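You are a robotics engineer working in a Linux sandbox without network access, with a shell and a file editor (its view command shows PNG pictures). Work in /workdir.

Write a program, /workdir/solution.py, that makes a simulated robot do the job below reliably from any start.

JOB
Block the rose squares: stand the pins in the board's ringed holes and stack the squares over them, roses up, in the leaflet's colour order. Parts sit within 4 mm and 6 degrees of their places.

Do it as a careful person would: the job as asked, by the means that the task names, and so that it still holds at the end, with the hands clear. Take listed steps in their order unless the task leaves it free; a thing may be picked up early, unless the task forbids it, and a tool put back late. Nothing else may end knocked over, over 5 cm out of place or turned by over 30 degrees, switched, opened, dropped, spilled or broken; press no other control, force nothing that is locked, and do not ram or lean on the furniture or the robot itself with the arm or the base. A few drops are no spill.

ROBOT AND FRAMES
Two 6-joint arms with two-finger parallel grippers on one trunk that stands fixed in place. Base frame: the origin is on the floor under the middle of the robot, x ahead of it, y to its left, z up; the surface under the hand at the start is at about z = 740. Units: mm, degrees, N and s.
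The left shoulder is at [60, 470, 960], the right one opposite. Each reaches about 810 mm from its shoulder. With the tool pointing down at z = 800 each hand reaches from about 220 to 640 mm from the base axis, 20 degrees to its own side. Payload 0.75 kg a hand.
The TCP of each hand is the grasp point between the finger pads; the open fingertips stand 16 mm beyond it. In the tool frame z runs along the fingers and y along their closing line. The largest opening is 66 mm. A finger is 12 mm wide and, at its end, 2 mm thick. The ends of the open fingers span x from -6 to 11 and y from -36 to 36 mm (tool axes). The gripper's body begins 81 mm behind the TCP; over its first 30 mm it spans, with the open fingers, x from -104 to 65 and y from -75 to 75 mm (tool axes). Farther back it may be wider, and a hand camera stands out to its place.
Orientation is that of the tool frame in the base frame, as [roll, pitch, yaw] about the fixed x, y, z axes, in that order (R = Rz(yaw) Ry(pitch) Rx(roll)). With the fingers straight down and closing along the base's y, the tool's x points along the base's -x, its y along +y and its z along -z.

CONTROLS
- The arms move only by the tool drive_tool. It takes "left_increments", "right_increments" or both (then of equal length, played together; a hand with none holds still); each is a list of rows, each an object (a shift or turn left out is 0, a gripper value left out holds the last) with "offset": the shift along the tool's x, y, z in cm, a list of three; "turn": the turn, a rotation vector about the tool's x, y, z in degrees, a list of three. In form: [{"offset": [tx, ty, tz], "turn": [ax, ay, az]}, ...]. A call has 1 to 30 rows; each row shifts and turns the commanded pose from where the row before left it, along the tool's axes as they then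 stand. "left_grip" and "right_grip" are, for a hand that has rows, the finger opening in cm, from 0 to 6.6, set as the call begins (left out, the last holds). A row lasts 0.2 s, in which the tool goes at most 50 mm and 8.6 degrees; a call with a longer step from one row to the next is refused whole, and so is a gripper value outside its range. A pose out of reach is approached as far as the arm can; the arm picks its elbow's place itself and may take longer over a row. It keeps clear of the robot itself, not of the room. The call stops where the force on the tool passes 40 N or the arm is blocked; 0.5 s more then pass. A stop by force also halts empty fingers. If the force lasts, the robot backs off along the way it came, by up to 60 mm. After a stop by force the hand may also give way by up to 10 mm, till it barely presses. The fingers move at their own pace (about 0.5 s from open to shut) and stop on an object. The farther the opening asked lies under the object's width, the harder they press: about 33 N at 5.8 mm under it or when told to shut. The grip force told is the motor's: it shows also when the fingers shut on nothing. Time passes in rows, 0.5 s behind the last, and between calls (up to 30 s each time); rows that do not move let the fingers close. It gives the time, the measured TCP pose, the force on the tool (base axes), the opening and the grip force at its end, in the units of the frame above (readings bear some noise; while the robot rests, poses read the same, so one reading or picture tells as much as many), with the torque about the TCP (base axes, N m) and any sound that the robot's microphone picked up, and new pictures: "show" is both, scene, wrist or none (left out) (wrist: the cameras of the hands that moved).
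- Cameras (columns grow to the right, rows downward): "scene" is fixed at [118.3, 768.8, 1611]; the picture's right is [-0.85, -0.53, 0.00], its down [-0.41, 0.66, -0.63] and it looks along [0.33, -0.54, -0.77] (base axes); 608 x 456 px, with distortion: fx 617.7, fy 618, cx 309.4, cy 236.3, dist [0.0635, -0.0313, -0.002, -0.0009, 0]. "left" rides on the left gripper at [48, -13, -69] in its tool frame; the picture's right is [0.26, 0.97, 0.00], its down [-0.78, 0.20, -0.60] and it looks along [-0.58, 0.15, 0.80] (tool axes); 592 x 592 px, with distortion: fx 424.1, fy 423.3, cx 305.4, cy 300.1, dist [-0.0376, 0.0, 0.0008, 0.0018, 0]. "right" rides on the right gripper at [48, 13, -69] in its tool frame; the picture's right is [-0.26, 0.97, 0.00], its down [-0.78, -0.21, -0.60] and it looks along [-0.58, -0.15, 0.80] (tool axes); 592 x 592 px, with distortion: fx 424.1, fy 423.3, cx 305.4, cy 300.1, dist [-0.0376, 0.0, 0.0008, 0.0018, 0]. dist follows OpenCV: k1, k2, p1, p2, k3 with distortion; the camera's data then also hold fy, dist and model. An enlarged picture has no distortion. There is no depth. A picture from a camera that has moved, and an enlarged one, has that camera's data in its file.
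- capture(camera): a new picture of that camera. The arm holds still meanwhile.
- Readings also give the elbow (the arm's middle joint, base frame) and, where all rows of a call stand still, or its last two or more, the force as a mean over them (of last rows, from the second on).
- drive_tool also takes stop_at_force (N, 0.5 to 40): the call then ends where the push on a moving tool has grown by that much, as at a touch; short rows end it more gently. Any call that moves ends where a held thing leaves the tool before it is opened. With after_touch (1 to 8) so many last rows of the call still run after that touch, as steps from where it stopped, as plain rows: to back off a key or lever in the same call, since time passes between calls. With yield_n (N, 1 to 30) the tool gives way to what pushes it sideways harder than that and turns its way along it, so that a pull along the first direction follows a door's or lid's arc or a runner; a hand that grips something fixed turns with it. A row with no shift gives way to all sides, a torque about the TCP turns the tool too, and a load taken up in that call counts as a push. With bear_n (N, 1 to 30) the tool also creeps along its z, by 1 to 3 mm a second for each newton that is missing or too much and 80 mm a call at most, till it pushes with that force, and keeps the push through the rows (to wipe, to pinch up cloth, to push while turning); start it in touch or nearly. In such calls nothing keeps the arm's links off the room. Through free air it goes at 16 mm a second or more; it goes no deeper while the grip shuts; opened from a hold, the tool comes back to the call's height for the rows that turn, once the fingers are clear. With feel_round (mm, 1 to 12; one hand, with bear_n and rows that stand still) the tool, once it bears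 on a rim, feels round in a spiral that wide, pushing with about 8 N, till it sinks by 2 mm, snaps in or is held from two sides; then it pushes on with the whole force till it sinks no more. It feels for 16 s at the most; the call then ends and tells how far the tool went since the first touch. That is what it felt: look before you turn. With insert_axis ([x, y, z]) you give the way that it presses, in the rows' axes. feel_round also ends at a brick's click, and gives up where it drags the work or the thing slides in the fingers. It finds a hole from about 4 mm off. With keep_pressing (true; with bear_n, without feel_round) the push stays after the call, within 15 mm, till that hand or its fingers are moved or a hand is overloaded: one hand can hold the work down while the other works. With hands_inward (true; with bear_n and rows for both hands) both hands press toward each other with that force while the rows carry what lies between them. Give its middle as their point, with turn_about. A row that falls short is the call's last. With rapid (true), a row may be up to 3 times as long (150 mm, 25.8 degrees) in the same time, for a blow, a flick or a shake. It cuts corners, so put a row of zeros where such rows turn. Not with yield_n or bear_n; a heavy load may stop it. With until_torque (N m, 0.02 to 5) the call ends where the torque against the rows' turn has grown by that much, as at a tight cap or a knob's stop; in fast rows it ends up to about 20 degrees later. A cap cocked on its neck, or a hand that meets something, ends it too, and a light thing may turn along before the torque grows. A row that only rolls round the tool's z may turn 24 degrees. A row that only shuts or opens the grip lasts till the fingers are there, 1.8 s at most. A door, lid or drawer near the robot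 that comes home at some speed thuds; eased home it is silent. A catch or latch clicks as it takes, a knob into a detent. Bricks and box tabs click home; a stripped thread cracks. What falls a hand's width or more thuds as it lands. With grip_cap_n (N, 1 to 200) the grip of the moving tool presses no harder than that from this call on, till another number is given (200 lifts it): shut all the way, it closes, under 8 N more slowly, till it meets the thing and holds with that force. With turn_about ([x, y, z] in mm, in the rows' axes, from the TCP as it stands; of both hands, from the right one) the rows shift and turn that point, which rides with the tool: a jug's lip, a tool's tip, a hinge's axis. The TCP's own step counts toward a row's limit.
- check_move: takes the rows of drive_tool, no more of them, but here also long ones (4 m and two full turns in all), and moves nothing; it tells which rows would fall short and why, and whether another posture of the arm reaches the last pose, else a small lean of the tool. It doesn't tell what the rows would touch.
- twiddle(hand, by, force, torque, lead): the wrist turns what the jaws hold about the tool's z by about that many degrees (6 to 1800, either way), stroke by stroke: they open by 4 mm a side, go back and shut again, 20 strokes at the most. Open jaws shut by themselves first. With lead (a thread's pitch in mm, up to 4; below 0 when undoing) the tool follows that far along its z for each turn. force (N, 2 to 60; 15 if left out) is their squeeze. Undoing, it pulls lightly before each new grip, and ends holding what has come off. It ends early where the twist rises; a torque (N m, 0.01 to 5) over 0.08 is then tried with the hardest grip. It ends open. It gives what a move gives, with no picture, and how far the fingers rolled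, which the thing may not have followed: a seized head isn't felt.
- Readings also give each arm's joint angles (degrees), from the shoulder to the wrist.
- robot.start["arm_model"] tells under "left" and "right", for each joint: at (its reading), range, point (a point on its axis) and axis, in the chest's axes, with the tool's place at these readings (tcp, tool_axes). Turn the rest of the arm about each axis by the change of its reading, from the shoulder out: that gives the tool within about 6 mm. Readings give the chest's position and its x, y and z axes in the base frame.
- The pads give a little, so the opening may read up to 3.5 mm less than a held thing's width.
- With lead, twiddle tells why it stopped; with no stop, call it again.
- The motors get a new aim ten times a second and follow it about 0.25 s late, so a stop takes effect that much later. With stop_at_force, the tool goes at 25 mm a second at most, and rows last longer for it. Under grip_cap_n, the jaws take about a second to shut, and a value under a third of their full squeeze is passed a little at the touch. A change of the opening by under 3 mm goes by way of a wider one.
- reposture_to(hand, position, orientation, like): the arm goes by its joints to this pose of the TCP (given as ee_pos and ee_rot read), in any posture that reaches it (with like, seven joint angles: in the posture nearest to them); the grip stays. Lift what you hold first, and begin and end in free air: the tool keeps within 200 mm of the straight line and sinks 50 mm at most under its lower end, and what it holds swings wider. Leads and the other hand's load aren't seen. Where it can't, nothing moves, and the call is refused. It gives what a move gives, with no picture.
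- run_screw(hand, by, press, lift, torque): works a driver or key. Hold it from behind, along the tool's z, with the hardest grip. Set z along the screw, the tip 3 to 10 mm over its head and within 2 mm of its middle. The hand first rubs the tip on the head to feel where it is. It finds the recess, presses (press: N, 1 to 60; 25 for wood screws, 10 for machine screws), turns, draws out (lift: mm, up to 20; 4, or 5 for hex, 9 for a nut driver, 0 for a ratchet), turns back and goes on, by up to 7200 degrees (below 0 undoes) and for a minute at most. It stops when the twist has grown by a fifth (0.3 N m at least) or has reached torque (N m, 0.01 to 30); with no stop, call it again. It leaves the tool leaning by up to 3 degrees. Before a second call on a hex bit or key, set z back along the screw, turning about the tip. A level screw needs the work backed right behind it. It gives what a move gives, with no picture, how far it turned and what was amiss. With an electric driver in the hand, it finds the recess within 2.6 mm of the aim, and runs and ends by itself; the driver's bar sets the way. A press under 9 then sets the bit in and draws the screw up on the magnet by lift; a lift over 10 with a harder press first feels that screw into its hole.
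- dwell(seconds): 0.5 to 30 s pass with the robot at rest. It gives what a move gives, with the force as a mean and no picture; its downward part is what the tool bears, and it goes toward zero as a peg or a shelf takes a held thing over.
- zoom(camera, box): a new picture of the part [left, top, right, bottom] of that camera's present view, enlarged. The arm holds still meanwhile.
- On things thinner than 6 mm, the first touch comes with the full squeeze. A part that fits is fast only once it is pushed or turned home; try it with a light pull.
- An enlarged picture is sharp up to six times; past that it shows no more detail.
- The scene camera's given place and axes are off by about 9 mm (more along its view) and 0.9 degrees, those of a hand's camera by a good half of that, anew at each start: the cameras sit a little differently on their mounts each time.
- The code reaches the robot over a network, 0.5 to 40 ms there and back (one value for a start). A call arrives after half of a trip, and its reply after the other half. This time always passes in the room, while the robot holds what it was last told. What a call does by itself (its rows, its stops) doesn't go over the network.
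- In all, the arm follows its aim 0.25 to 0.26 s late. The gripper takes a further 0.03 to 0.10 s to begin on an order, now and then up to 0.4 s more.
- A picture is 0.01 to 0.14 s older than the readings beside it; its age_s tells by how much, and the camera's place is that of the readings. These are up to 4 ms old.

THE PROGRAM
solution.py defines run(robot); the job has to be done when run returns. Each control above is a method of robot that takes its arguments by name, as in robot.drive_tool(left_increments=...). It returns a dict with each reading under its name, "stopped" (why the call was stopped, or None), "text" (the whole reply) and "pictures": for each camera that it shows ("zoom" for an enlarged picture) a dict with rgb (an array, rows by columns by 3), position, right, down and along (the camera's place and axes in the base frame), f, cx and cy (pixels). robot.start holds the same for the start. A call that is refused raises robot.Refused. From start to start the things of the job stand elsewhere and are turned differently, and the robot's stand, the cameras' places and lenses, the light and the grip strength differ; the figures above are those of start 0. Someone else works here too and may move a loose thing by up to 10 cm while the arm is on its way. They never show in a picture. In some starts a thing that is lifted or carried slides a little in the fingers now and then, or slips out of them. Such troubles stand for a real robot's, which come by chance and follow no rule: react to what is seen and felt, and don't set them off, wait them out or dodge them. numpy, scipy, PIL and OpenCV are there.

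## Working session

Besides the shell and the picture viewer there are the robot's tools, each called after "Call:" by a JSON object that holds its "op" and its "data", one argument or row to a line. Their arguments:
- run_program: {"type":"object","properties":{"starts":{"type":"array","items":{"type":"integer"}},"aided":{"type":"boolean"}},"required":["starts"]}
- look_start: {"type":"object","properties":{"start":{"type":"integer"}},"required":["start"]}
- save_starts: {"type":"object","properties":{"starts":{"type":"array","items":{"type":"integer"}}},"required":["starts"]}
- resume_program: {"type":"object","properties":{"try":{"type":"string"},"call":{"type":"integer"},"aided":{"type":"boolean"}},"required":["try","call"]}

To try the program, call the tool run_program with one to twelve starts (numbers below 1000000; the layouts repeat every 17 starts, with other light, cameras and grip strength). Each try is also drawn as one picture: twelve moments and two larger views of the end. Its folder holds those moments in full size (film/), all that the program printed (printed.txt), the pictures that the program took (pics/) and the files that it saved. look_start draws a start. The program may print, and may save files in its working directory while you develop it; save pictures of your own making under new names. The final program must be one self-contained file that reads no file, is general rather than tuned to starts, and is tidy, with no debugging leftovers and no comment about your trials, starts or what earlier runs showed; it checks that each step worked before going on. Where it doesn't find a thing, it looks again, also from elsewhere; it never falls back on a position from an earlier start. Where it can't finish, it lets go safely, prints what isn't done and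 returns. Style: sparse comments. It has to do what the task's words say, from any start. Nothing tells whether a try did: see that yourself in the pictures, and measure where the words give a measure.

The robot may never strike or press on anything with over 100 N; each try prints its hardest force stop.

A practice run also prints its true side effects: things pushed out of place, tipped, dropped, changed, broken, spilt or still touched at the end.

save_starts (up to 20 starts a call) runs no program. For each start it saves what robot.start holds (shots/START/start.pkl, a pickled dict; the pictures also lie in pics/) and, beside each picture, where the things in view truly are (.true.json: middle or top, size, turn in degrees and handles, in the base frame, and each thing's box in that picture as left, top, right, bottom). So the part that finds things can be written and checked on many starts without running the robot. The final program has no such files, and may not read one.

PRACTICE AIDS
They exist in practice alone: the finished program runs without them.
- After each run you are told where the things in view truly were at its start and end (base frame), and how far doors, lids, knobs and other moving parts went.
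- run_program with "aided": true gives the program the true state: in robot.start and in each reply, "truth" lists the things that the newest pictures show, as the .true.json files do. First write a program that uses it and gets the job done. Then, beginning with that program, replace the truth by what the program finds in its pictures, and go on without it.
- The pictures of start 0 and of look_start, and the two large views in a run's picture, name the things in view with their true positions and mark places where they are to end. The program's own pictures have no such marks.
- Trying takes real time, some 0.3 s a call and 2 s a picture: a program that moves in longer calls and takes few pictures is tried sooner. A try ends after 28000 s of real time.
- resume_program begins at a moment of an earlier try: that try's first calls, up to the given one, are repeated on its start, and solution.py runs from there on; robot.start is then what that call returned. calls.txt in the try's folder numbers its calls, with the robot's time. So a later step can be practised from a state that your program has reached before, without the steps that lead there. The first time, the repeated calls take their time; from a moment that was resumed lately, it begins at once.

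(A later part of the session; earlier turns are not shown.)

```bash
cd /workdir; sed -n 520,1000p solution.py
```

```text
    ring = circle(36)[:, :2] @ np.linalg.svd(axis[None])[2][1:]
    rings = np.vstack([end + 1.2 * ring, end - 4.5 * axis + PIN_RADIUS * ring, base + PIN_RADIUS * ring])
    hull = cv2.convexHull(view.pixels(rings).astype(np.float32))[:, 0] @ [1, 1j]
    hull = np.r_[hull, hull[0]]
    lengths = np.r_[0, np.cumsum(abs(np.diff(hull)))]
    outline = np.interp(np.linspace(0, lengths[-1], 300), lengths, hull)
    tangents = np.gradient(outline) / abs(np.gradient(outline))
    near, far = view.pixels(np.array([end, base])) @ [1, 1j]
    outward, scale = (near - far) / abs(near - far), view.K[0, 0] / norm(end - view.eye)
    beyond = near + scale * outward * (np.arange(3, 8)[:, None] + [-2.5j, 2.5j]).ravel()
    points, normals = np.r_[outline, beyond], -np.r_[tangents, np.full(len(beyond), outward)] ** 2
    back, index = ((near - points) / (near - far)).real, np.arange(len(points))
    cap = (back < 2.5 * scale / abs(near - far)) & (index < len(outline))
    shaft = ~cap & (back < bare) & (index < len(outline)) & (index % 3 == 0)
    weights = np.c_[cap / cap.sum() - 0.04 * (index >= len(outline)), shaft / max(shaft.sum(), 1)]
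    weights *= sample(view.open, np.dstack([points.real, points.imag])).T
    used = weights.any(1)
    if not used.any():
        return np.zeros((len(ends), 2)), np.zeros(2)
    places = points[used] + np.outer(view.pixels(ends) @ [1, 1j] - near, 1 - back[used])
    found = sample(grain(view), np.dstack([places.real, places.imag]))
    return (found[..., 0] * normals[used].real + found[..., 1] * normals[used].imag) @ weights[used], \
        np.maximum(weights, 0).sum(0)


def find_pin(views, end, base, reach, bare=1.0):
    """Search for a pin's free end at its height, across and along the line of sight: its place, or None."""
    across, along = (np.arange(-r, r + 0.01, 0.2) for r in reach)
    axes = turn([0, 0, bearing(views[0].pose[:3, 2] + views[0].pose[:3, 1])]).T
    ends, best = end + np.stack(np.meshgrid(along, across, [0]), -1).reshape(-1, 3) @ axes, (0.72, None)
    for play in (0, -1.2, 1.2):
        parts = [pin_scores(view, end, base + play * axes[1], ends, bare) for view in views]
        scores, shares = (sum(part) for part in zip(*parts))
        i = scores.sum(1).argmax()
        cap, shaft = scores[i] / np.maximum(shares, 0.4)
        if min(cap, shaft) > 0.25 and cap + shaft > best[0]:
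            best = (cap + shaft, ends[i])
    return best[1]


STATIONS = np.array([(s, 1 / 13) for s in range(-36, 37, 6)] + [(s, -0.08) for s in (-52, -46, 46, 52)])


@functools.lru_cache(8)
def shades(view):
    smooth = cv2.GaussianBlur(view.rgb, (0, 0), 0.7)
    return np.dstack([np.log(smooth.mean(2) + 20), 1.5 * chroma(smooth)[..., 1], grain(view)])


def stripe_scores(view, pins):
    """How well a whole pin shows, given its middle and its axis: as a smooth grey stripe unlike both its flanks."""
    T, (along, weights) = inverse(view.pose), STATIONS.T
    middles, axes = carry(T, pins[:, 0]), pins[:, 1] @ T[:3, :3].T
    line = view.project(middles[:, None] + along[:, None] * axes[:, None]) @ [1, 1j]
    way = np.exp(1j * np.angle(line[:, -1:] - line[:, :1]))
    places = [line + aside * 1j * way * view.K[0, 0] / middles[:, 2:] for aside in (-5, -1.8, 0, 1.8, 5)]
    found = np.array([sample(shades(view), np.dstack([at.real, at.imag])) for at in places]).view(np.complex64)
    (left, *own, right), ways = found[..., 0], found[1:4:2, ..., 1]
    ridge = np.minimum(abs(own - left) + abs(own - right) - 1.3 * abs(left - right), 0.5).mean(0) / 0.5
    smooth, grey = -(ways.mean(0) * way.conj() ** 2).real, np.clip(1.3 - 0.7 * abs(own[1].imag), 0.4, 1)
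    return (np.maximum(ridge, 0) * np.clip(2 * smooth, 0, 1) * grey) @ weights


def unrest(pins, blocks):
    """How far each pin is from resting with both its halves on the table or on blocks."""
    points = pins[:, :1] + np.linspace(-40, 40, 10)[:, None] * pins[:, 1:]
    over = np.any([(abs(carry(inverse(block.pose), points)[..., :2]) < block.half).all(-1) for block in blocks], 0)
    return abs((points[..., 2] - PIN_RADIUS - TABLE - DECK * over).reshape(-1, 2, 5).min(2)).sum(1)


def stripes(view, around):
    """The likeliest places of a level pin near a point, in one picture."""
    grid, found, kept = np.mgrid[-150:151:15, -150:151:2, 0:1].reshape(3, -1).T, [], []
    for yaw in range(0, 180, 4):
        R = turn([0, 0, yaw])
        pins = np.stack(np.broadcast_arrays([*around[:2], TABLE + 15] + grid @ R.T, R[:, 0]), 1)
        scores = stripe_scores(view, pins)
        found += [(scores[i], pins[i]) for i in np.argsort(scores)[-6:]]
    for _, pin in sorted(found, key=lambda option: -option[0]):
        if all(norm(np.cross(pin[0] - other[0], other[1])) > 8 or abs(pin[1] @ other[1]) < 0.9 for other in kept):
            kept.append(pin)
    return kept[:6]


def loose_pins(views, around, blocks):
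    """Climb from the stripes in each picture to pins that all agree on: each with its score, its middle and axis."""
    noise = np.random.default_rng(0).normal
    for view in views:
        for pin in stripes(view, around):
            for depth, size in ((14, 1), (10, 1), (6, 1), (4, 0.7), (2, 0.5), (1, 0.3)):
                ends = pin[0] + np.outer([-0.5, 0.5], PIN_LENGTH * pin[1])
                ends = ends + depth * noise(size=(1500, 2, 1)) * unit(ends - view.eye) + size * noise(size=(1500, 2, 3))
                axes = unit(ends[:, 1] - ends[:, 0])
                pins = np.vstack([[pin], np.stack([ends.mean(1) + depth / 2 * noise(size=(1500, 1)) * axes, axes], 1)])
                scores = np.mean([stripe_scores(each, pins) for each in views], 0)
                scores -= 0.2 * np.tanh(unrest(pins, blocks) / 20)
                pin = pins[scores.argmax()]
            yield scores.max(), pin


def rooted_pin(views, mouth):
    """The best pin that sticks in a hole, upright or not, by the two pictures that show it worst."""
    axes = unit(np.mgrid[-0.8:0.8:0.02, -0.8:0.8:0.02, 1:2].reshape(3, -1).T)
    pins = np.stack([mouth + (PIN_LENGTH / 2 - 5) * axes, axes], 1)
    scores = np.sort([stripe_scores(view, pins) for view in views], 0)[:2].sum(0)
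    return scores.max(), pins[scores.argmax()]


# ---------------------------------------------------------------- the hand's shape

# Sections of a finger: z, its span in x, and its span in y beyond half the opening.
FINGER = np.array([[-76, -21, 19, 0, 27], [-60, -21, 19, 7, 27], [-50, -30, 26, 7, 26], [-38, -26, 18, 5.7, 24],
                   [0, -9, 11, 1.7, 9], [16, -3.5, 8.6, 0, 2]])
BODY = np.array([[[-22, -75, -95], [19, 75, -73]], [[-36, -75, -115], [30, 75, -90]],
                 [[43, -23, -94], [64, -7, -72]], [[19, -23, -92], [43, -7, -82]],
                 [[-110, -25, -138], [-36, 25, -92]]], float)


def shell(low, high, spacing):
    """Points on the faces of a box; a flat box gives its outline."""
    low, high = np.asarray(low, float), np.asarray(high, float)
    axes = [np.linspace(a, b, int(np.ceil((b - a) / spacing)) + 1) for a, b in zip(low, high)]
    points = np.stack(np.meshgrid(*axes), -1).reshape(-1, 3)
    return points[(((points == low) | (points == high)) & (high > low)).any(1)]


def finger_shell():
    rings = []
    for z in np.arange(16, -77, -4):
        x0, x1, y0, y1 = (np.interp(z, FINGER[:, 0], column) for column in FINGER.T[1:])
        rings.append(shell([x0, y0, z], [x1, y1, z], 5))
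    return np.vstack(rings)


FINGER_SHELL = finger_shell()
BODY_SHELL = np.vstack([shell(*box, 7) for box in BODY])


def hand_shell(side, opening):
    finger = FINGER_SHELL + [0, opening / 2, 0]
    return np.vstack([finger, finger * [1, -1, 1], BODY_SHELL * [1, 1 if side == "left" else -1, 1]])


def clearance(points, pins, slabs):
    """The least gap from points to upright pins, given by their tops, and to things lying on the table."""
    points, gap = points[points[:, 2] < PIN_TOP + 20], 20.0
    if not len(points):
        return gap
    for top in pins:
        away = points - top
        away[:, 2] = np.maximum(away[:, 2], 0)
        gap = min(gap, np.sqrt(np.einsum("ij,ij->i", away, away).min()) - PIN_RADIUS)
    for slab in slabs:
        local = carry(inverse(slab.pose), points)
        gap = min(gap, np.maximum((abs(local[:, :2]) - slab.half).max(1), local[:, 2] - slab.thickness).min())
    return gap


def headroom(points, pins, margin):
    """How far points may sink before they come within a margin of upright pins."""
    room = np.inf
    for top in pins:
        near = np.square(points[:, :2] - top[:2]).sum(1) < (PIN_RADIUS + margin) ** 2
        room = min(room, points[near, 2].min(initial=np.inf) - top[2] - margin)
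    return room


def fingertips(views):
    """Pixels of the open fingers' inner corners, from pictures with differing backgrounds."""
    value = cv2.GaussianBlur(np.median([view.rgb.max(2) for view in views], 0), (0, 0), 0.8)
    dark = value < 0.45 * np.median(value[:150]) + 0.55 * np.percentile(value, 12)
    _, labels, stats, middles = cv2.connectedComponentsWithStats(dark.astype(np.uint8))
    pixels = []
    for side in (-1, 1):
        label = 1 + np.argmax(stats[1:, 4] * (side * (middles[1:, 0] - value.shape[1] / 2) > 0))
        y, x = np.nonzero(labels == label)
        outermost = np.argsort(side * x + y)[:3]
        pixels.append([x[outermost].mean() - 0.7 * side, y[outermost].mean() - 0.7])
    return np.array(pixels)


# ---------------------------------------------------------------- the arms

LINKS = np.array([[0, 0, 0], [60, 0, 300], [0, 0, 200], [0, 0, 99.7], [0, 0, 104.7], [0, 0, 95.0]])
SIX = [0, 1, 3, 4, 5, 6]
TCP = np.zeros(3)
OPEN = 66.0
CRUISE = PIN_TOP + 65
TIP_CORNERS = np.array([[8.6, -OPEN / 2, 16], [8.6, OPEN / 2, 16]])
# Degrees by which a joint's command leads it: per millimetre of the hand's lever, and against its friction.
SAG = np.array([0, 0.00273, 0.00135, 0.0025, 0.0025, 0])
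DRAG, DRAG_BY_LEVER = np.array([0.14, 0.485, 0.32, 0.1, 0.15, 0.12]), np.array([0, 0.0014, 0, 0, 0, 0])


class Arm:
    """One arm. Poses are true ones: the readings corrected by the calibrated joint offsets."""

    def __init__(self, robot, side):
        self.robot, self.side, self.lens = robot, side, View(robot.start["pictures"][side])
        self.white = white_of(self.lens.rgb)
        model = robot.start["arm_model"][side]
        self.shoulder = np.add(robot.start["chest position"], model["point"][1])
        spin = [0, 0, np.sign(model["axis"][0][2])]
        self.axes = np.array([spin, [0, 1, 0], [0, 1, 0], spin, [0, 1, 0], spin])
        self.limits = np.array(model["range"])[SIX] + [[6, -6], [6, -1.5], [6, -6], [6, -6], [6, -6], [6, -6]]
        self.offsets, self.shift, self.trim = np.zeros(6), np.zeros(3), np.zeros((2, 6))
        self.take(robot.start)
        self.mount = self.told_mount = inverse(self.tool) @ self.lens.pose
        self.command, self.unreached, self.shut = None, [], False

    def chain(self, q):
        R, p, axes, points = np.eye(3), self.shoulder, [], []
        for axis, link, angle in zip(self.axes, LINKS, q):
            axes.append(R @ axis)
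            points.append(p)
            R = R @ turn(axis * angle)
            p = p + R @ link
        return pose(R, p), np.array(axes), np.array(points)

    def forward(self, q):
        return self.chain(q)[0]

    def wrist(self, T):
        return T[:3, 3] - LINKS[4:, 2].sum() * T[:3, 2] - self.shoulder

    def posture(self, T):
        """Joint angles for a pose, with the elbow up and the forearm rolled least; None if out of reach."""
        upper, fore = norm(LINKS[1]), LINKS[2, 2] + LINKS[3, 2]
        wrist = self.wrist(T)
        span, sign = norm(wrist), self.axes[0, 2]
        if not 170 < span < upper + fore - 7:
            return None
        crook = np.degrees(np.arctan2(LINKS[1, 0], LINKS[1, 2]))
        rise = np.degrees(np.arccos((upper ** 2 + span ** 2 - fore ** 2) / (2 * upper * span)))
        bend = 180 - np.degrees(np.arccos((upper ** 2 + fore ** 2 - span ** 2) / (2 * upper * fore)))
        slope = lean_of(wrist) - rise
        frame = turn([0, 0, bearing(wrist)]) @ turn([0, slope + bend, 0])
        z = frame.T @ T[:3, 2]
        roll = wrap(bearing(z), 180) if norm(z[:2]) > 1e-6 else 0.0
        frame = frame @ turn([0, 0, roll])
        z = frame.T @ T[:3, 2]
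        pitch = bearing([z[2], z[0]])
        twist = bearing((frame @ turn([0, pitch, 0])).T @ T[:3, 0])
        q = np.array([sign * bearing(wrist), slope - crook, bend + crook, sign * roll, pitch, sign * twist])
        return q if np.all((q - self.offsets > self.limits[:, 0]) & (q - self.offsets < self.limits[:, 1])) else None

    def strain(self, T, flex=1):
        """How awkward a pose is: near full stretch, with the forearm rolled far, or the wrist not bent one way."""
        q = self.posture(T)
        if q is None:
            return np.inf
        roll, pitch = abs(q[3]), flex * (q[4] - self.offsets[4])
        if pitch < 10 and roll > 3:
            return np.inf
        stretch = max(0, (norm(self.wrist(T)) - 570) / 6, q[1] - self.offsets[1] - self.limits[1, 1] + 4)
        return stretch + roll / 15 + max(0, 15 - pitch) / 5 + abs(q[5]) / 60 + 20 * self.missed(T)

    def missed(self, T):
        return sum(norm(T[:3, 3] - U[:3, 3]) < 30 and norm(turn_of(inverse(U) @ T)) < 12 for U in self.unreached)

    def radial(self, point):
        return bearing(point - self.shoulder)

    def solve(self, T, q, about=TCP, loose=False):
        """Joint angles near q that bring a point of the tool, and its axes, to those of T.

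        If loose, the turn about the vertical gives way where it would cost a roll of the forearm.
        """
        q, goal, roll = np.array(q, float), carry(T, about), q[3]
        weights = np.array([3, 3, 0.2 if loose else 3])
        for _ in range(30):
            F, axes, points = self.chain(q)
            point = carry(F, about)
            J = np.vstack([np.radians(np.cross(axes, point - points).T), (weights * axes).T, 0.15 * np.eye(6)[3]])
            error = np.r_[goal - point, weights * turn_of(T[:3, :3] @ F[:3, :3].T), 0.15 * (roll - q[3])]
            step = np.linalg.solve(J.T @ J + 0.02 * np.eye(6), J.T @ error)
            q += step / max(1, abs(step).max() / 12)
            if abs(step).max() < 0.003:
                break
        return q

    def take(self, reply):
        R = Rotation.from_euler("xyz", reply[self.side + "_ee_rot"], degrees=True).as_matrix()
        angles = np.array(reply[self.side + "_joint angles"])[SIX]
        self.q_read = self.solve(pose(R, reply[self.side + "_ee_pos"] + self.shift), angles)
        self.width, self.stopped, self.at_rest = reply[self.side + "_gripper_width"], reply["stopped"], False

    @property
    def q(self):
        return self.q_read + self.offsets

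    @property
    def tool(self):
        return self.forward(self.q)

    @property
    def loaded(self):
        return self.shut and self.width > 0.6

    def look(self):
        """A picture taken at rest."""
        if not self.at_rest:
            self.take(self.robot.dwell(seconds=0.5))
            self.at_rest = True
        view = View(self.robot.capture(camera=self.side)["pictures"][self.side], self.white)
        view.pose, view.q_read = self.tool @ self.mount, self.q_read
        finger = FINGER_SHELL[FINGER_SHELL[:, 2] > -62] + [0, self.width / 2, 0]
        for side in (-1, 1):
            view.cover(carry(self.tool, finger * [1, side, 1]))
        return view

    def aim(self, q, way=0):
        """The command that holds a posture, or brings the joints to it moving the given way."""
        T, axes, points = self.chain(q)
        lever = -np.einsum("ij,ij->i", np.cross(carry(T, [0, 0, -110]) - points, UP), axes)
        return q - self.offsets - SAG * lever + self.trim[0] + way * (DRAG + DRAG_BY_LEVER * abs(lever) + self.trim[1])

    def swing(self, q, halvings=2):
        """Go by the joints, through free air and without dipping. This also makes the commanded pose known."""
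        if q is None:
            raise Trouble(f"a place is out of the {self.side} arm's reach")
        middle = self.forward((self.q + q) / 2)
        dip = min(self.tool[2, 3], self.forward(q)[2, 3]) - middle[2, 3]
        if dip > 15 and halvings:
            for goal in (self.solve(shifted(middle, dip * UP), (self.q + q) / 2), q):
                self.swing(goal, halvings - 1)
            return
        aim = self.aim(q, np.sign(q - self.q) * (abs(q - self.q) > 0.3))
        T = shifted(self.forward(aim), -self.shift)
        angles = Rotation.from_matrix(T[:3, :3]).as_euler("xyz", degrees=True)
        try:
            self.take(self.robot.reposture_to(hand=self.side, position=T[:3, 3].tolist(), orientation=angles.tolist(),
                                              like=np.insert(aim, 2, 0).tolist()))
            self.command = self.aim(self.q) if self.stopped else aim
        except self.robot.Refused:
            if self.loaded:
                self.drive([self.aim(each) for each in np.linspace(self.q, q, int(abs(q - self.q).max() / 4) + 2)])
            if norm((self.tool - self.forward(q))[:3, 3]) > 25 or not self.loaded:
                self.unreached.append(self.forward(q))
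                raise Trouble(f"the {self.side} arm found no way") from None

    def drive(self, aims, grip=None, **options):
        """Play a list of commanded joint angles; tells whether they ran to the end."""
        rows, T = [], self.forward(self.command)
        for aim in aims:
            begin, end = T, self.forward(aim)
            step = inverse(begin) @ end
            parts = int(max(norm(step[:3, 3]) / 48, norm(turn_of(step)) / 8.2)) + 1
            for i in range(parts):
                step = inverse(T) @ blend(begin, end, (i + 1) / parts)
                rows.append({"offset": (step[:3, 3] / 10).tolist(), "turn": turn_of(step).tolist()})
                T = T @ step
        if grip is not None:
            options[self.side + "_grip"], self.shut = grip / 10, grip == 0
        for i in range(0, len(rows), 30):
            self.take(self.robot.drive_tool(**{self.side + "_increments": rows[i:i + 30]}, **options))
            if self.stopped:
                break
        miss = inverse(T) @ self.forward(self.aim(self.q))
        done = not self.stopped and norm(miss[:3, 3]) < 25 and norm(turn_of(miss)) < 5
        self.command = aims[-1] if done else self.aim(self.q)
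        return done

    def move(self, T, step=25.0, about=TCP, loose=False, free=True, **options):
        """Go in a straight line, leading each joint by its friction; in free air, learn the leads."""
        q = last = outset = self.q
        begin, end = self.tool, self.forward(self.solve(T, q, about, loose))
        count = int(max(norm(end[:3, 3] - begin[:3, 3]) / step, norm(turn_of(inverse(begin) @ end)) / 6)) + 1
        aims, way = [], np.zeros(6)
        for i in range(count):
            q = self.solve(blend(begin, end, (i + 1) / count), q, about)
            moving = abs(q - last) > 0.03
            way, last = np.where(moving, np.sign(q - last), way), np.where(moving, q, last)
            aims += [self.aim(outset, way)] * (i == 0) + [self.aim(q, way)]
        done = self.drive(aims + [aims[-1], self.aim(q)], **options)
        if done and free:
            error = np.clip(self.q - q, -0.5, 0.5) * (abs(self.q - outset) > 0.1) * abs(way)
            self.trim = np.clip(self.trim - 0.1 * np.array([error, error * way]), [[-1.5], [-0.3]], [[1.5], [1]])
        return done

    def settle(self, T, within, about=TCP, **how):
        """Move to a pose and correct the miss."""
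        miss = 0
        for slack in (0, 0, 0, 0, 0.3, 0.6, 1, 2, 3, 4):
            self.move(T, about=about, **how)
            error = carry(self.tool, about) - carry(T, about)
            twist = 0 if how.get("loose") else norm(turn_of(inverse(T) @ self.tool))
            last, miss = miss, max(norm(error[:2]), abs(error[2]) / 1.5, twist)
            if miss < within + slack:
                return
            if min(last, miss) > 7:
                break
        self.unreached.append(T)
        raise Trouble(f"the {self.side} hand did not get to its place")

    def rise(self, by, **how):
        return self.move(shifted(self.tool, by * UP), loose=True, **how)

    def withdraw(self):
        if self.tool[2, 3] < CRUISE - 25:
            self.rise(CRUISE - self.tool[2, 3])

    def travel(self, q):
        """Go to a posture over the tops of the pins."""
        self.withdraw()
        self.swing(q)

    def grip(self, opening, **options):
        self.drive([self.aim(self.q)] * 4, grip=opening, **options)

    def row_of(self, points):
        """The picture's row for points in the tool's frame."""
        return self.lens.project(carry(inverse(self.mount), points))[..., 1]

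    def vantage(self, target, distance, swerve, tilt=0):
        """A posture from which the camera sees a point, a little above the fingers in its picture."""
        sight = self.mount @ [0, -0.26 * distance, 0.966 * distance, 1]
        for lean in range(int(tilt), 65, 3):
            R = hand_axes(self.radial(target) + swerve, lean)
            T = pose(R, target - R @ sight[:3])
            T[2, 3] = max(T[2, 3], PIN_TOP + 45)
            row = self.row_of(carry(inverse(T), target))
            if self.posture(T) is not None and norm(self.wrist(T)) < 585 and row > 100 and not self.missed(T):
                return self.posture(T)
        return None

    def align(self, seen, known):
        """Move this arm's frame so that a thing seen at one pose lies at the other."""
        angle = wrap(yaw_of(known) - yaw_of(seen))
        shift = known[:3, 3] - self.shoulder - turn([0, 0, angle]) @ (seen[:3, 3] - self.shoulder)
        self.offsets[0] += angle * self.axes[0, 2]
        self.shoulder, self.shift = self.shoulder + shift, self.shift + shift

    def forget(self):
        self.offsets, self.mount = np.zeros(6), self.told_mount

    def calibrate(self, sightings, board, tips=None):
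        """Fit the joint offsets, the camera's mount and the board's pose to its holes and to the fingertips."""
        spread = np.r_[0.3, 1, 1, 3, 3, 3, 6, 6, 6, 0.6, 0.6, 0.6, 50, 50, 2, 10]
        board = flat_pose(*board[:2, 3], TABLE, yaw_of(board))

        def unpack(x):
            return x[:6], self.told_mount @ nudge(x[6:12]), shifted(board, x[12:15]) @ flat_pose(0, 0, 0, x[15])

        def misses(T, points, pixels):
            local, lens = carry(T, points), self.lens
            return ((lens.project(local) - pixels) * local[:, 2:] / lens.K[0, 0]).ravel()

        def misfit(x):
            offsets, mount, place = unpack(x)
            parts = [0.3 * x / spread]
            for view, points, pixels in sightings:
                T = inverse(self.forward(view.q_read + offsets) @ mount) @ place
                parts.append(misses(T, points, pixels) * 3 / len(points) ** 0.5)
            if tips is not None:
                parts.append(1.5 * misses(inverse(mount), TIP_CORNERS, tips))
            return np.concatenate(parts)

        fit = least_squares(misfit, np.zeros(16), x_scale=spread, max_nfev=30)
        self.offsets, self.mount, board = unpack(fit.x)
        return board, norm(fit.fun[16:]) / 3 / len(sightings) ** 0.5


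# ---------------------------------------------------------------- the workplace

ON_TABLE, ANYHOW = (10, 10, 2, 0.5, 0.5, 10), (10, 10, 15, 12, 12, 10)
# A stand is the camera's distance, and the hand's swerve and tilt.
STANDS = {"left": [(330, 0, 0), (260, -40, 0), (260, 40, 0), (220, 0, 30), (200, 0, 5), (220, 35, 20), (220, -35, 20)],
          "right": [(380, 0, 0), (330, -30, 0), (330, 30, 0), (300, 0, 35), (420, 0, 20)]}
LOOKOUTS = np.array([[400, 220], [620, 150], [400, 480], [620, 480], [400, -10], [400, -220], [620, -170]], float)


class Bench:
    """The arms and what is known of the things on the table, in the left arm's frame."""

    def __init__(self, robot):
        self.left, self.right = Arm(robot, "left"), Arm(robot, "right")
        scene = robot.start["pictures"]["scene"]
        self.scene = View(scene, white_of(scene["rgb"]))
        self.board, self.holder, self.squares = make_board(), make_holder(), leaflet_order()
        self.stocked, self.standing, self.stacked = list(SLOTS), [], []
```

```bash
cd /workdir; sed -n 1000,1480p solution.py
```

```text
        self.stocked, self.standing, self.stacked = list(SLOTS), [], []

    def pin_tops(self):
        return [carry(block.pose, hole + STANDING * UP)
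                for block, holes in ((self.holder, self.stocked), (self.board, self.standing)) for hole in holes]

    def neighbours(self, thing):
        return [square for square in self.squares if square is not thing and square not in self.stacked]

    def park(self, arm):
        point = arm.shoulder + [260, 0, 70]
        q = arm.posture(hand_at(point, arm.radial(point), 0, TCP))
        if abs(q - arm.q).max() > 6 or arm.command is None:
            arm.travel(q)

    def clear_hands(self):
        for arm in (self.right, self.left):
            self.park(arm)

    def make_way(self, arm):
        self.park(self.right if arm is self.left else self.left)

    def view_from(self, arm, q):
        self.make_way(arm)
        arm.travel(q)
        if arm.width < OPEN - 5:
            arm.grip(OPEN)
        return arm.look()

    def views_of(self, point, stands, arm=None):
        """Pictures of a point from some distances and sides, by this arm if it gets there."""
        arms = sorted((each for each in (self.left, self.right) if not each.loaded),
                      key=lambda each: (each is not arm, norm(point - each.shoulder) - 120 * (each is self.left)))
        for stand in stands:
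            for each in arms:
                q = each.vantage(point, *stand)
                if q is not None:
                    view = self.view_from(each, q)
                    view.field = point, (0.8 * stand[0], 0.8 * stand[0])
                    yield view
                    break

    def sweep(self, near, stands=((430, 0), (340, 25), (340, -25))):
        """Pictures of the whole table, beginning near a point."""
        for stand, (x, y) in itertools.product(stands, sorted(LOOKOUTS, key=lambda at: norm(at - near[:2]))):
            yield from self.views_of(np.array([x, y, TABLE]), [stand], self.left if y > 0 else self.right)

    def calibrate(self, arm, board):
        sightings, views = [], []
        for stand in STANDS[arm.side]:
            q = arm.vantage(carry(board, DECK * UP), *stand)
            if q is None:
                continue
            views.append(self.view_from(arm, q))
            found = find_bare_board(views[-1], self.board, board)
            if found:
                sightings.append((views[-1], *found[1:]))
                board, _ = arm.calibrate(sightings, found[0])
        if len(sightings) >= 3:
            board, error = arm.calibrate(sightings, board, fingertips(views))
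            if error < 1.5:
                return board
        arm.forget()
        raise Trouble("the board did not show clearly")

    def prepare(self):
        """Calibrate both arms on the board and find everything else."""
        self.clear_hands()
        self.scene.field = (500, 100), (300, 500)
        for view in itertools.chain([self.scene] * (self.board.pose is None), self.sweep(LOOKOUTS[1])):
            score, self.board.pose = self.board.spot(view, *view.field)
            if score > 0.45:
                break
        board = self.board.pose = self.calibrate(self.left, self.board.pose)
        seen = self.calibrate(self.right, board)
        self.find_board()
        if norm((self.board.pose - board)[:2, 3]) > 6:
            raise Trouble("the board was moved")
        self.right.align(seen, board)
        missing = [self.holder] + self.squares
        for view in self.sweep(LOOKOUTS[5]):
            missing = [thing for thing in missing if not self.notice(view, thing)]
            if not missing:
                break
        else:
            raise Trouble(f"the {missing[0].name} was not found")
        prints = [carry(thing.pose, corners(*thing.half)) for thing in [self.board, self.holder] + self.squares]
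        self.ground = cv2.convexHull(np.vstack(prints)[:, :2].astype(np.float32))

    def notice(self, view, thing, astray=False):
        """Note a thing's pose if a picture shows it flat on the table or, if astray, lying anyhow."""
        T = None
        if astray:
            T = thing.fit(view, itertools.chain([thing.pose], thing.glimpses(view)), ANYHOW, (10, 6, 3, 2), 0.55)
        if T is None or is_flat(T) or T[2, 3] < TABLE - 12:
            score, guess = thing.spot(view, *view.field)
            guesses = [thing.pose] * (thing is self.board) + [guess] * (score > 0.2)
            T = thing.fit(view, guesses, ON_TABLE, (8, 4, 2), 0.55)
            T = None if T is None else levelled(T)
        face = 0 if T is None else thing.face(view, T)
        if not face:
            return False
        turned = 0 if thing.pose is None else yaw_of(thing.pose) - yaw_of(T)
        thing.pose, thing.upset = T @ flat_pose(0, 0, 0, thing.period * round(turned / thing.period)), face < 0
        if astray and not thing.lies_well() and thing.height() < 8:
            ray = T[:3, 3] - view.eye
            thing.pose = shifted(thing.pose, -thing.height() * ray / ray[2])
        return True

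    def find(self, thing, arm=None):
        """Look closely where a thing was; failing that, search the table. Gives the picture that shows it."""
        astray, size = thing in self.squares, 330 if thing is self.board else 210
        clues = (view for view in self.sweep(thing.pose[:3, 3]) if self.notice(view, thing, astray))
        for _ in itertools.chain([None], clues):
            for stand in (size, 0), (size + 70, 30), (size + 70, -30), (size, 0):
                point = carry(thing.pose, thing.thickness * UP)
                for view in self.views_of(point, [stand], arm):
                    if self.notice(view, thing, astray) and norm((thing.pose[:3, 3] - point)[:2]) < 60:
                        return view
        raise Trouble(f"the {thing.name} was not found")

    def back(self):
        """The x beyond which the leaflet may lean."""
        return carry(self.board.pose, corners(*self.board.half))[:, 0].max() + 15

    def gap(self, points, others=()):
        """The room between points and the pins and blocks; given other things, also those and the leaflet."""
        return min(clearance(points, self.pin_tops(), [self.board, self.holder, *others]),
                   (self.back() + 0.3 * (points[:, 2] - TABLE) - points[:, 0]).min() if others else np.inf)

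    def places(self, arm, thing, free, reserved=None):
        """Places on the table for a thing, near the left arm if may be, with the squares that lie in the way."""
        others, found = self.neighbours(thing), []
        grid = np.mgrid[200:self.board.pose[0, 3] + 60:10, -400:600:10].reshape(2, -1).T
        grid = grid[[cv2.pointPolygonTest(self.ground, point.tolist(), True) > thing.half[0] - 8 for point in grid]]
        own, left = (norm(grid - each.shoulder[:2], 1) for each in (arm, self.left))
        effort = (np.maximum(own - 600, 0) / 10 + np.maximum(left - 580, 0) / 8 + np.maximum(400 - left, 0) / 12
                  + norm(grid - thing.pose[:2, 3], 1) / 150 + 20 * (grid[:, 0] > self.board.pose[0, 3]))
        blocks = [block for block in (self.board, self.holder, reserved) if block]
        for yaw in range(0, 90, 15):
            gap = np.min([block.gaps(thing.half, grid, yaw) for block in blocks], 0)
            gaps = np.array([other.gaps(thing.half, grid, yaw) for other in others]).reshape(len(others), len(grid))
            blocked = gaps < 9
            gap = np.minimum(gap, np.where(blocked, 20, gaps).min(0, initial=20))
            cost = effort + (20 - gap) / 3 + 12 * blocked.sum(0)
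            fit = (gap > 9) & (own > 280) & (own < 720) & (blocked.sum(0) == 0 if free else left < 700)
            found += [(cost[i], flat_pose(*grid[i], TABLE, yaw), list(itertools.compress(others, blocked[:, i])))
                      for i in np.nonzero(fit)[0]]
        return sorted(found, key=lambda option: option[0])

    def find_board(self):
        self.follow_board(self.find(self.board))

    def follow_board(self, view):
        found = trim_board(view, self.board.pose)
        if found is not None:
            self.board.pose = found
        return found is not None


# ---------------------------------------------------------------- the pins

PIN_PAD, LOW_PAD = np.array([2.5, 0, 8.0]), np.array([-2.0, 0, 13.5])
PIN_OPENING, LOW_OPENING = 20.0, 14.0
GIVE = 1.4
UNFIT = 30.0
EASY_REACH, PULLS = 725.0, (18.0, 44.0)
SWERVES = (0, -10, 10, -20, 20, -30, 30, -45, 45)
TRIES = np.array([[0, 0, 0], [0, 0, 0], [1, 0, 0], [-1, 0, 0], [0, 1, 0], [0, -1, 0]])


class PinSetter:
    """Stands the pins with the left hand. The held pin runs from pad to tip, both in the tool's frame."""

    def __init__(self, bench):
        self.bench, self.arm, self.shell = bench, bench.left, hand_shell("left", PIN_OPENING)
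        self.pad = self.tip = self.slot = self.heading = None
        self.dropped, self.mishaps, self.pulled = [], 0, False

    @property
    def tilt(self):
        return bearing((self.tip - self.pad)[[2, 0]])

    @property
    def tip_shows(self):
        return self.arm.row_of(self.tip) > 14

    def way_from(self, hole):
        return (self.arm.shoulder - carry(self.bench.board.pose, hole)) * [1, 1, 0]

    def pull(self):
        """How the first pin is to slide the board, if a ringed hole lies at the arm's full stretch."""
        way = max(map(self.way_from, RINGED), key=norm)
        excess = norm(way) - EASY_REACH
        if excess < 0 or self.pulled or self.bench.standing:
            return np.zeros(3)
        return unit(way) * min(PULLS[0] + excess, PULLS[1])

    def order(self, holes):
        """Far holes go first, but for one in reach that is to pull the board in line with its middle."""
        holes, pull = sorted(holes, key=lambda hole: -norm(self.way_from(hole))), self.pull()
        levers = np.cross(holes @ self.bench.board.pose[:3, :3].T, pull)[:, 2]
        stretch = np.maximum(norm(self.way_from(holes), 1) - EASY_REACH - 10, 0)
        return [holes.pop(np.argmin(abs(levers) + 3 * norm(pull) * stretch)), *holes]

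    def hold(self, pad, tilt, length):
        self.pad, self.tip = pad, pad + length * turn([0, tilt, 0])[:, 2]

    def length_in_view(self, tilt):
        """How far a pin may stand out of the fingers for the camera to see its tip."""
        lengths = np.arange(73, 25, -1)
        return lengths[np.argmax(self.arm.row_of(PIN_PAD + np.outer(lengths, turn([0, tilt, 0])[:, 2])) > 35)]

    def best_hand(self, point, tilt, pins):
        """The easiest pose of the hand at a point among upright pins: its cost, and the pose."""
        best = (np.inf, None)
        for swerve in SWERVES:
            T = hand_at(point, self.arm.radial(point) + swerve, tilt, PIN_PAD)
            strain = max(self.arm.strain(T), self.arm.strain(shifted(T, 85 * UP)))
            if strain < best[0]:
                gap = clearance(carry(T, self.shell), pins, [self.bench.board, self.bench.holder])
                best = cheapest([best, (strain + max(0, 9 - gap, 17 - 3 * gap), T)])
        return best

    def hand_over(self, hole, tilt, length):
        point = carry(self.bench.board.pose, hole) + (length - HOLE_DEPTH) * UP
        return self.best_hand(point, tilt, self.bench.pin_tops())

    def plan(self, hole):
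        """Choose a pin, the hand's tilt, how far above the pin's foot to hold it, and the hand's pose."""
        tops, options = self.bench.pin_tops(), [(np.inf,)]
        nearest = sorted(range(len(self.bench.stocked)), key=lambda i: norm(tops[i] - self.arm.shoulder))[:3]
        for blind, tilt in itertools.product((False, True), range(20, 62, 4)):
            length = min(73, 43 / np.sin(np.radians(tilt))) if blind else self.length_in_view(tilt)
            cost = self.hand_over(hole, tilt, length)[0] + tilt / 12 + 8 * blind
            for rank, i in enumerate(nearest if cost < cheapest(options)[0] else []):
                more, T = self.best_hand(tops[i] - (PIN_LENGTH - length) * UP, tilt, tops[:i] + tops[i + 1:])
                options.append((cost + more + rank, i, tilt, length, T))
        if cheapest(options)[0] == np.inf:
            raise Trouble("a pin or its hole is out of reach")
        return cheapest(options)[1:]

    def pick(self, hole):
        arm, bench = self.arm, self.bench
        bench.find(bench.holder, arm)
        i, tilt, length, T = self.plan(hole)
        block, self.slot = bench.holder, bench.stocked[i]
        foot = carry(block.pose, self.slot - HOLE_DEPTH * UP)
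        top, above = foot + PIN_LENGTH * UP, (PIN_LENGTH - length) * UP
        arm.move(shifted(T, above + 45 * UP), step=40)
        arm.settle(shifted(T, above + 22 * UP), 2.0, grip=PIN_OPENING)
        found = find_pin([arm.look()], top, foot + HOLE_DEPTH * UP, (9, 9))
        if found is None:
            arm.unreached.append(T)
            raise Trouble("a pin was not seen in its block")
        # A pin drawn askew jams and lifts the block: take it as it leans, and stand it upright first.
        lean = np.degrees(np.cross(UP, found - top) @ T[:3, 1] / PIN_LENGTH)
        leaning = pivoted(T, foot, lean * T[:3, 1])
        arm.move(shifted(T, found - top + above + 6 * UP), step=12)
        arm.settle(leaning, 1.5, PIN_PAD, step=8)
        arm.grip(0)
        if arm.width < 2:
            raise Trouble("the fingers missed a pin")
        length = carry(arm.tool, PIN_PAD)[2] - foot[2] - GIVE
        upright = arm.tool @ inverse(leaning) @ T
        arm.move(upright, step=3, free=False)
        arm.move(shifted(upright, 28 * UP), step=5, free=False)
        view = arm.look()
        stayed, lifted = (block.match(view, shifted(block.pose, z * UP)) for z in (0, 24))
        if lifted > max(stayed, 0.3):
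            arm.move(upright, step=5, free=False)
            raise Trouble("a pin jammed in its block")
        bench.stocked.pop(i)
        self.hold(PIN_PAD, tilt, length)
        arm.rise(75)

    def check_hold(self):
        if self.arm.width < 2:
            raise Trouble("a pin slipped out of the fingers")

    def over(self, hole, height, aside=0):
        """The hand's pose with the held pin upright and its tip at a height over a hole."""
        return hand_at(carry(self.bench.board.pose, hole + aside) + height * UP, self.heading, self.tilt, self.tip)

    def measure(self, hole):
        """Find the hole and the pin's tip, the tip against two backgrounds."""
        arm, bench, views, tilt = self.arm, self.bench, [], self.tilt
        for height in (48, 32):
            arm.settle(self.over(hole, height), 2.5, self.tip, loose=True)
            self.check_hold()
            views.append(arm.look())
            bench.follow_board(views[-1])
        if not self.tip_shows:
            return
        views[0].pose, length = views[1].pose, norm(self.tip - self.pad)
        for swung in (0, -16, 16, -32, 32):
            tip = self.pad + length * turn([0, tilt + swung, 0])[:, 2]
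            found = find_pin(views, carry(arm.tool, tip), carry(arm.tool, self.pad), (3, 12))
            if found is not None:
                # The pictures leave the tip's depth open: a small miss is shared between length and lean.
                ray, miss = unit(found - views[1].eye), carry(arm.tool, self.tip) - found
                self.tip = carry(inverse(arm.tool), found + (norm(miss) < 4.5) * (miss @ ray) * ray)
                break
        if found is None or abs(self.tilt - tilt) > 12:
            raise Trouble("a pin has turned in the fingers")

    def insert(self, hole):
        arm, bench = self.arm, self.bench
        self.check_hold()
        _, hand = self.hand_over(hole, self.tilt, norm(self.tip - self.pad))
        if hand is None:
            raise Trouble("a hole is out of reach")
        self.heading = heading_of(hand)
        if self.mishaps or self.pad is LOW_PAD:
            arm.travel(arm.posture(shifted(hand, 140 * UP)))
        arm.move(self.over(hole, STANDING + 15), step=35, about=self.tip, loose=True)
        for aside in 1.3 * TRIES:
            self.measure(hole)
            arm.settle(self.over(hole, 5), 1.5, self.tip, loose=True)
            view = arm.look()
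            bench.follow_board(view)
            if self.tip_shows and not rings_seen(view, bench.board.pose, hole[None]):
                raise Trouble("the ringed hole is not where it was")
            arm.settle(self.over(hole, 4, aside), 1.0, self.tip, loose=True)
            self.check_hold()
            for goal, least in ((7, 1.8), (13, 6), (18, 10)):
                arm.move(self.over(hole, -goal, aside * (goal < 10)), 3, self.tip, loose=True, free=False)
                depth = (carry(bench.board.pose, hole) - carry(arm.tool, self.tip))[2]
                if depth < least:
                    break
            else:
                return self.leave(hole)
            # The tip has met the board, which tells how far the pin stands out.
            self.hold(self.pad, self.tilt, norm(self.tip - self.pad) - depth)
            arm.move(self.over(hole, 12), 6, self.tip, loose=True)
        raise Trouble("a pin did not go into its hole")

    def leave(self, hole):
        arm, board, pull, tip = self.arm, self.bench.board, self.pull(), carry(self.arm.tool, self.tip)
        if pull.any():
            arm.move(shifted(arm.tool, pull), 3, self.tip, loose=True, free=False)
            board.pose, self.pulled = shifted(board.pose, (carry(arm.tool, self.tip) - tip) * [1, 1, 0]), True
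        arm.grip(PIN_OPENING)
        arm.move(self.over(hole, 16), 12, self.tip, loose=True)
        if not self.stands(board, hole, arm.look()):
            raise Trouble("a pin does not stand in its hole")
        if pull.any():
            self.bench.find_board()

    def stands(self, block, hole, view=None):
        """Whether a pin stands in a hole, by this picture or else by two from other sides."""
        mouth = carry(block.pose, hole)
        others = self.bench.views_of(mouth + 25 * UP, [(190, 25), (190, -25)], self.arm)
        return any(find_pin([view], mouth + STANDING * UP, mouth, (6, 6)) is not None
                   for view in itertools.chain([view] if view else [], others))

    def seek(self, hole, near):
        """Search for a dropped pin, by pictures from three sides: its middle and its axis, or None."""
        bench = self.bench
        mouths = carry(bench.board.pose, hole), carry(bench.holder.pose, self.slot)
        for point in [near, (mouths[0] + mouths[1]) / 2, *mouths, *(near + 130 * circle(6))]:
            for _ in range(3):
                point = np.r_[point[:2], TABLE + 15]
                views = list(bench.views_of(point, [(260, 45), (260, 0, 25), (260, -45)], self.arm))
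                for view, top in itertools.product(views, bench.pin_tops()):
                    view.cover(top + np.vstack([3 * circle(6), 3 * circle(6) - STANDING * UP]))
                found = list(loose_pins(views, point, [bench.board, bench.holder]))
                found += [rooted_pin(views, mouth) for mouth in mouths if len(views) > 2]
                found = [(score, pin) for score, pin in found if pin[0, 0] < bench.back() - 15
                         and not any(square.has_band(*pin) for square in bench.squares)]
                score, pin = max(found, key=lambda option: option[0], default=(0, None))
                if score < 0.35:
                    break
                if norm((pin[0] - point)[:2]) < 40:
                    if score > 0.4 and len(views) > 2 or score > 0.55 and len(views) > 1:
                        return pin
                    break
                point = pin[0]
        return None

    def gathering(self, pin, hole):
        """The best way to take a loose pin, fit to stand it if may be: cost, tilt, length and the hand's pose."""
        options, shell = [(np.inf,)], hand_shell("left", LOW_OPENING)
        grasps = [(tilt, self.length_in_view(tilt) - less) for tilt, less in ((40, 2), (52, 2), (58, 2), (58, 12))]
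        for tilt, length in grasps + [(75, 42), (75, 20), (90, 42), (90, 14), (110, 42), (125, 42)]:
            cost = tilt / 12 + (min(self.hand_over(hole, tilt, length)[0], UNFIT) if tilt < 60 else UNFIT)
            for axis, swerve, skew in itertools.product((pin[1], -pin[1]), (0, 180), (0, -12, 12)):
                heading = bearing(axis) + swerve
                lean = tilt + bearing([-axis[2], axis @ turn([0, 0, heading])[:, 0]])
                T = hand_at(pin[0] + (PIN_LENGTH / 2 - length) * axis, heading + skew, lean, LOW_PAD)
                strain = max(self.arm.strain(T), self.arm.strain(shifted(T, 110 * UP)))
                if strain < np.inf and -45 < lean < 65:
                    points = carry(T, shell[shell[:, 2] < 5])
                    gap = min(self.bench.gap(points, self.bench.squares), points[:, 2].min() - TABLE)
                    if gap > 0:
                        options.append((cost + strain + abs(skew) / 4 + 2 * max(0, 5 - gap), tilt, length, T))
        return cheapest(options)

    def gather(self, hole):
        """Take up a dropped pin, unless it has fallen into a hole or is better left till the block is empty."""
        arm, bench = self.arm, self.bench
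        pin = self.seek(hole, self.dropped[-1])
        if pin is None and bench.stocked:
            return
        if pin is None:
            raise Trouble("a dropped pin was not found")
        self.dropped[-1] = pin[0]
        for block, mouth, filled in (bench.board, hole, bench.standing), (bench.holder, self.slot, bench.stocked):
            if abs(pin[1, 2]) > 0.98 and self.stands(block, mouth):
                filled.append(mouth)
                self.dropped.pop()
                return
        cost, *way = self.gathering(pin, hole)
        if cost > UNFIT and bench.stocked and bench.gap(pin[:1]) < 20 and bench.board.distance(pin[0]) > 25:
            return
        if not way:
            raise Trouble("there is no way to take up a dropped pin")
        tilt, length, T = way
        arm.travel(arm.posture(shifted(T, 110 * UP)))
        arm.settle(shifted(T, 70 * UP), 2.0, grip=LOW_OPENING)
        arm.settle(shifted(T, 7 * UP), 1.5, LOW_PAD, step=10)
        arm.move(shifted(T, -2 * UP), 2, LOW_PAD, free=False)
        arm.grip(0)
        if arm.width < 2:
            arm.unreached.append(T)
            raise Trouble("the fingers missed a pin")
        self.dropped.pop()
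        self.hold(LOW_PAD, tilt, length)
        arm.move(shifted(T, 20 * UP), 4, LOW_PAD, free=False)
        self.check_hold()
        found = find_pin([arm.look()], *carry(arm.tool, [self.tip, self.pad]), (3, 12))
        if found is not None and abs(pin[1, 2]) < 0.3:
            self.hold(LOW_PAD, tilt, norm(found - carry(arm.tool, LOW_PAD)))
        arm.rise(150)
        if self.hand_over(hole, tilt, length)[0] > UNFIT or tilt > 60:
            self.let_go()
            raise Trouble("a pin could not be taken so as to stand it")

    def let_go(self):
        """Lay a held pin on a free place, as level as the hand can, where it is easy to take again."""
        arm, bench, options = self.arm, self.bench, [(np.inf, None)]
        if self.tip is None or not arm.loaded:
            return
        points, middle = np.vstack([self.shell, self.tip]), self.tip - PIN_LENGTH / 2 * unit(self.tip - self.pad)
        places = {tuple(place[:3, 3]) for _, place, _ in bench.places(arm, make_place((30, 30), arm.tool), True)}
        places = sorted((np.array(at) for at in places if at[0] > 290), key=lambda at: norm(at - arm.shoulder))
        for place, swerve, limit in itertools.product(places[:160:4], SWERVES[:5], (-38, -10)):
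            heading = arm.radial(place) + swerve
            T, again = (hand_at(place, heading, lean, middle) for lean in (max(self.tilt - 90, limit), -38))
            T = shifted(T, (TABLE + 2 - carry(T, points)[:, 2].min()) * UP)
            cost = min(arm.strain(again), UNFIT) + max(arm.strain(T), arm.strain(shifted(T, 130 * UP))) + limit / 5
            if cost < cheapest(options)[0]:
                gap = min(bench.gap(carry(hand, points), bench.squares) for hand in (T, again))
                options.append((cost + (20 - gap) / 2 if gap > 3 else np.inf, T))
        T = cheapest(options)[1]
        if T is not None:
            arm.withdraw()
            arm.swing(arm.posture(shifted(T, 130 * UP)))
            arm.move(T, step=12)
            arm.grip(PIN_OPENING)

    def stand(self, hole):
        bench, count = self.bench, len(self.bench.standing)
        if self.tip is None and self.dropped:
            self.gather(hole)
        if len(bench.standing) == count:
            if self.tip is None:
                self.pick(hole)
            self.insert(hole)
            bench.standing.append(hole)
        self.tip, self.mishaps = None, 0

    def recover(self):
        arm = self.arm
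        if self.tip is None and arm.shut:
            arm.grip(PIN_OPENING)
        arm.withdraw()
        self.mishaps += self.tip is not None
        if self.mishaps > 1:
            self.let_go()
        if self.tip is not None and not arm.loaded:
```

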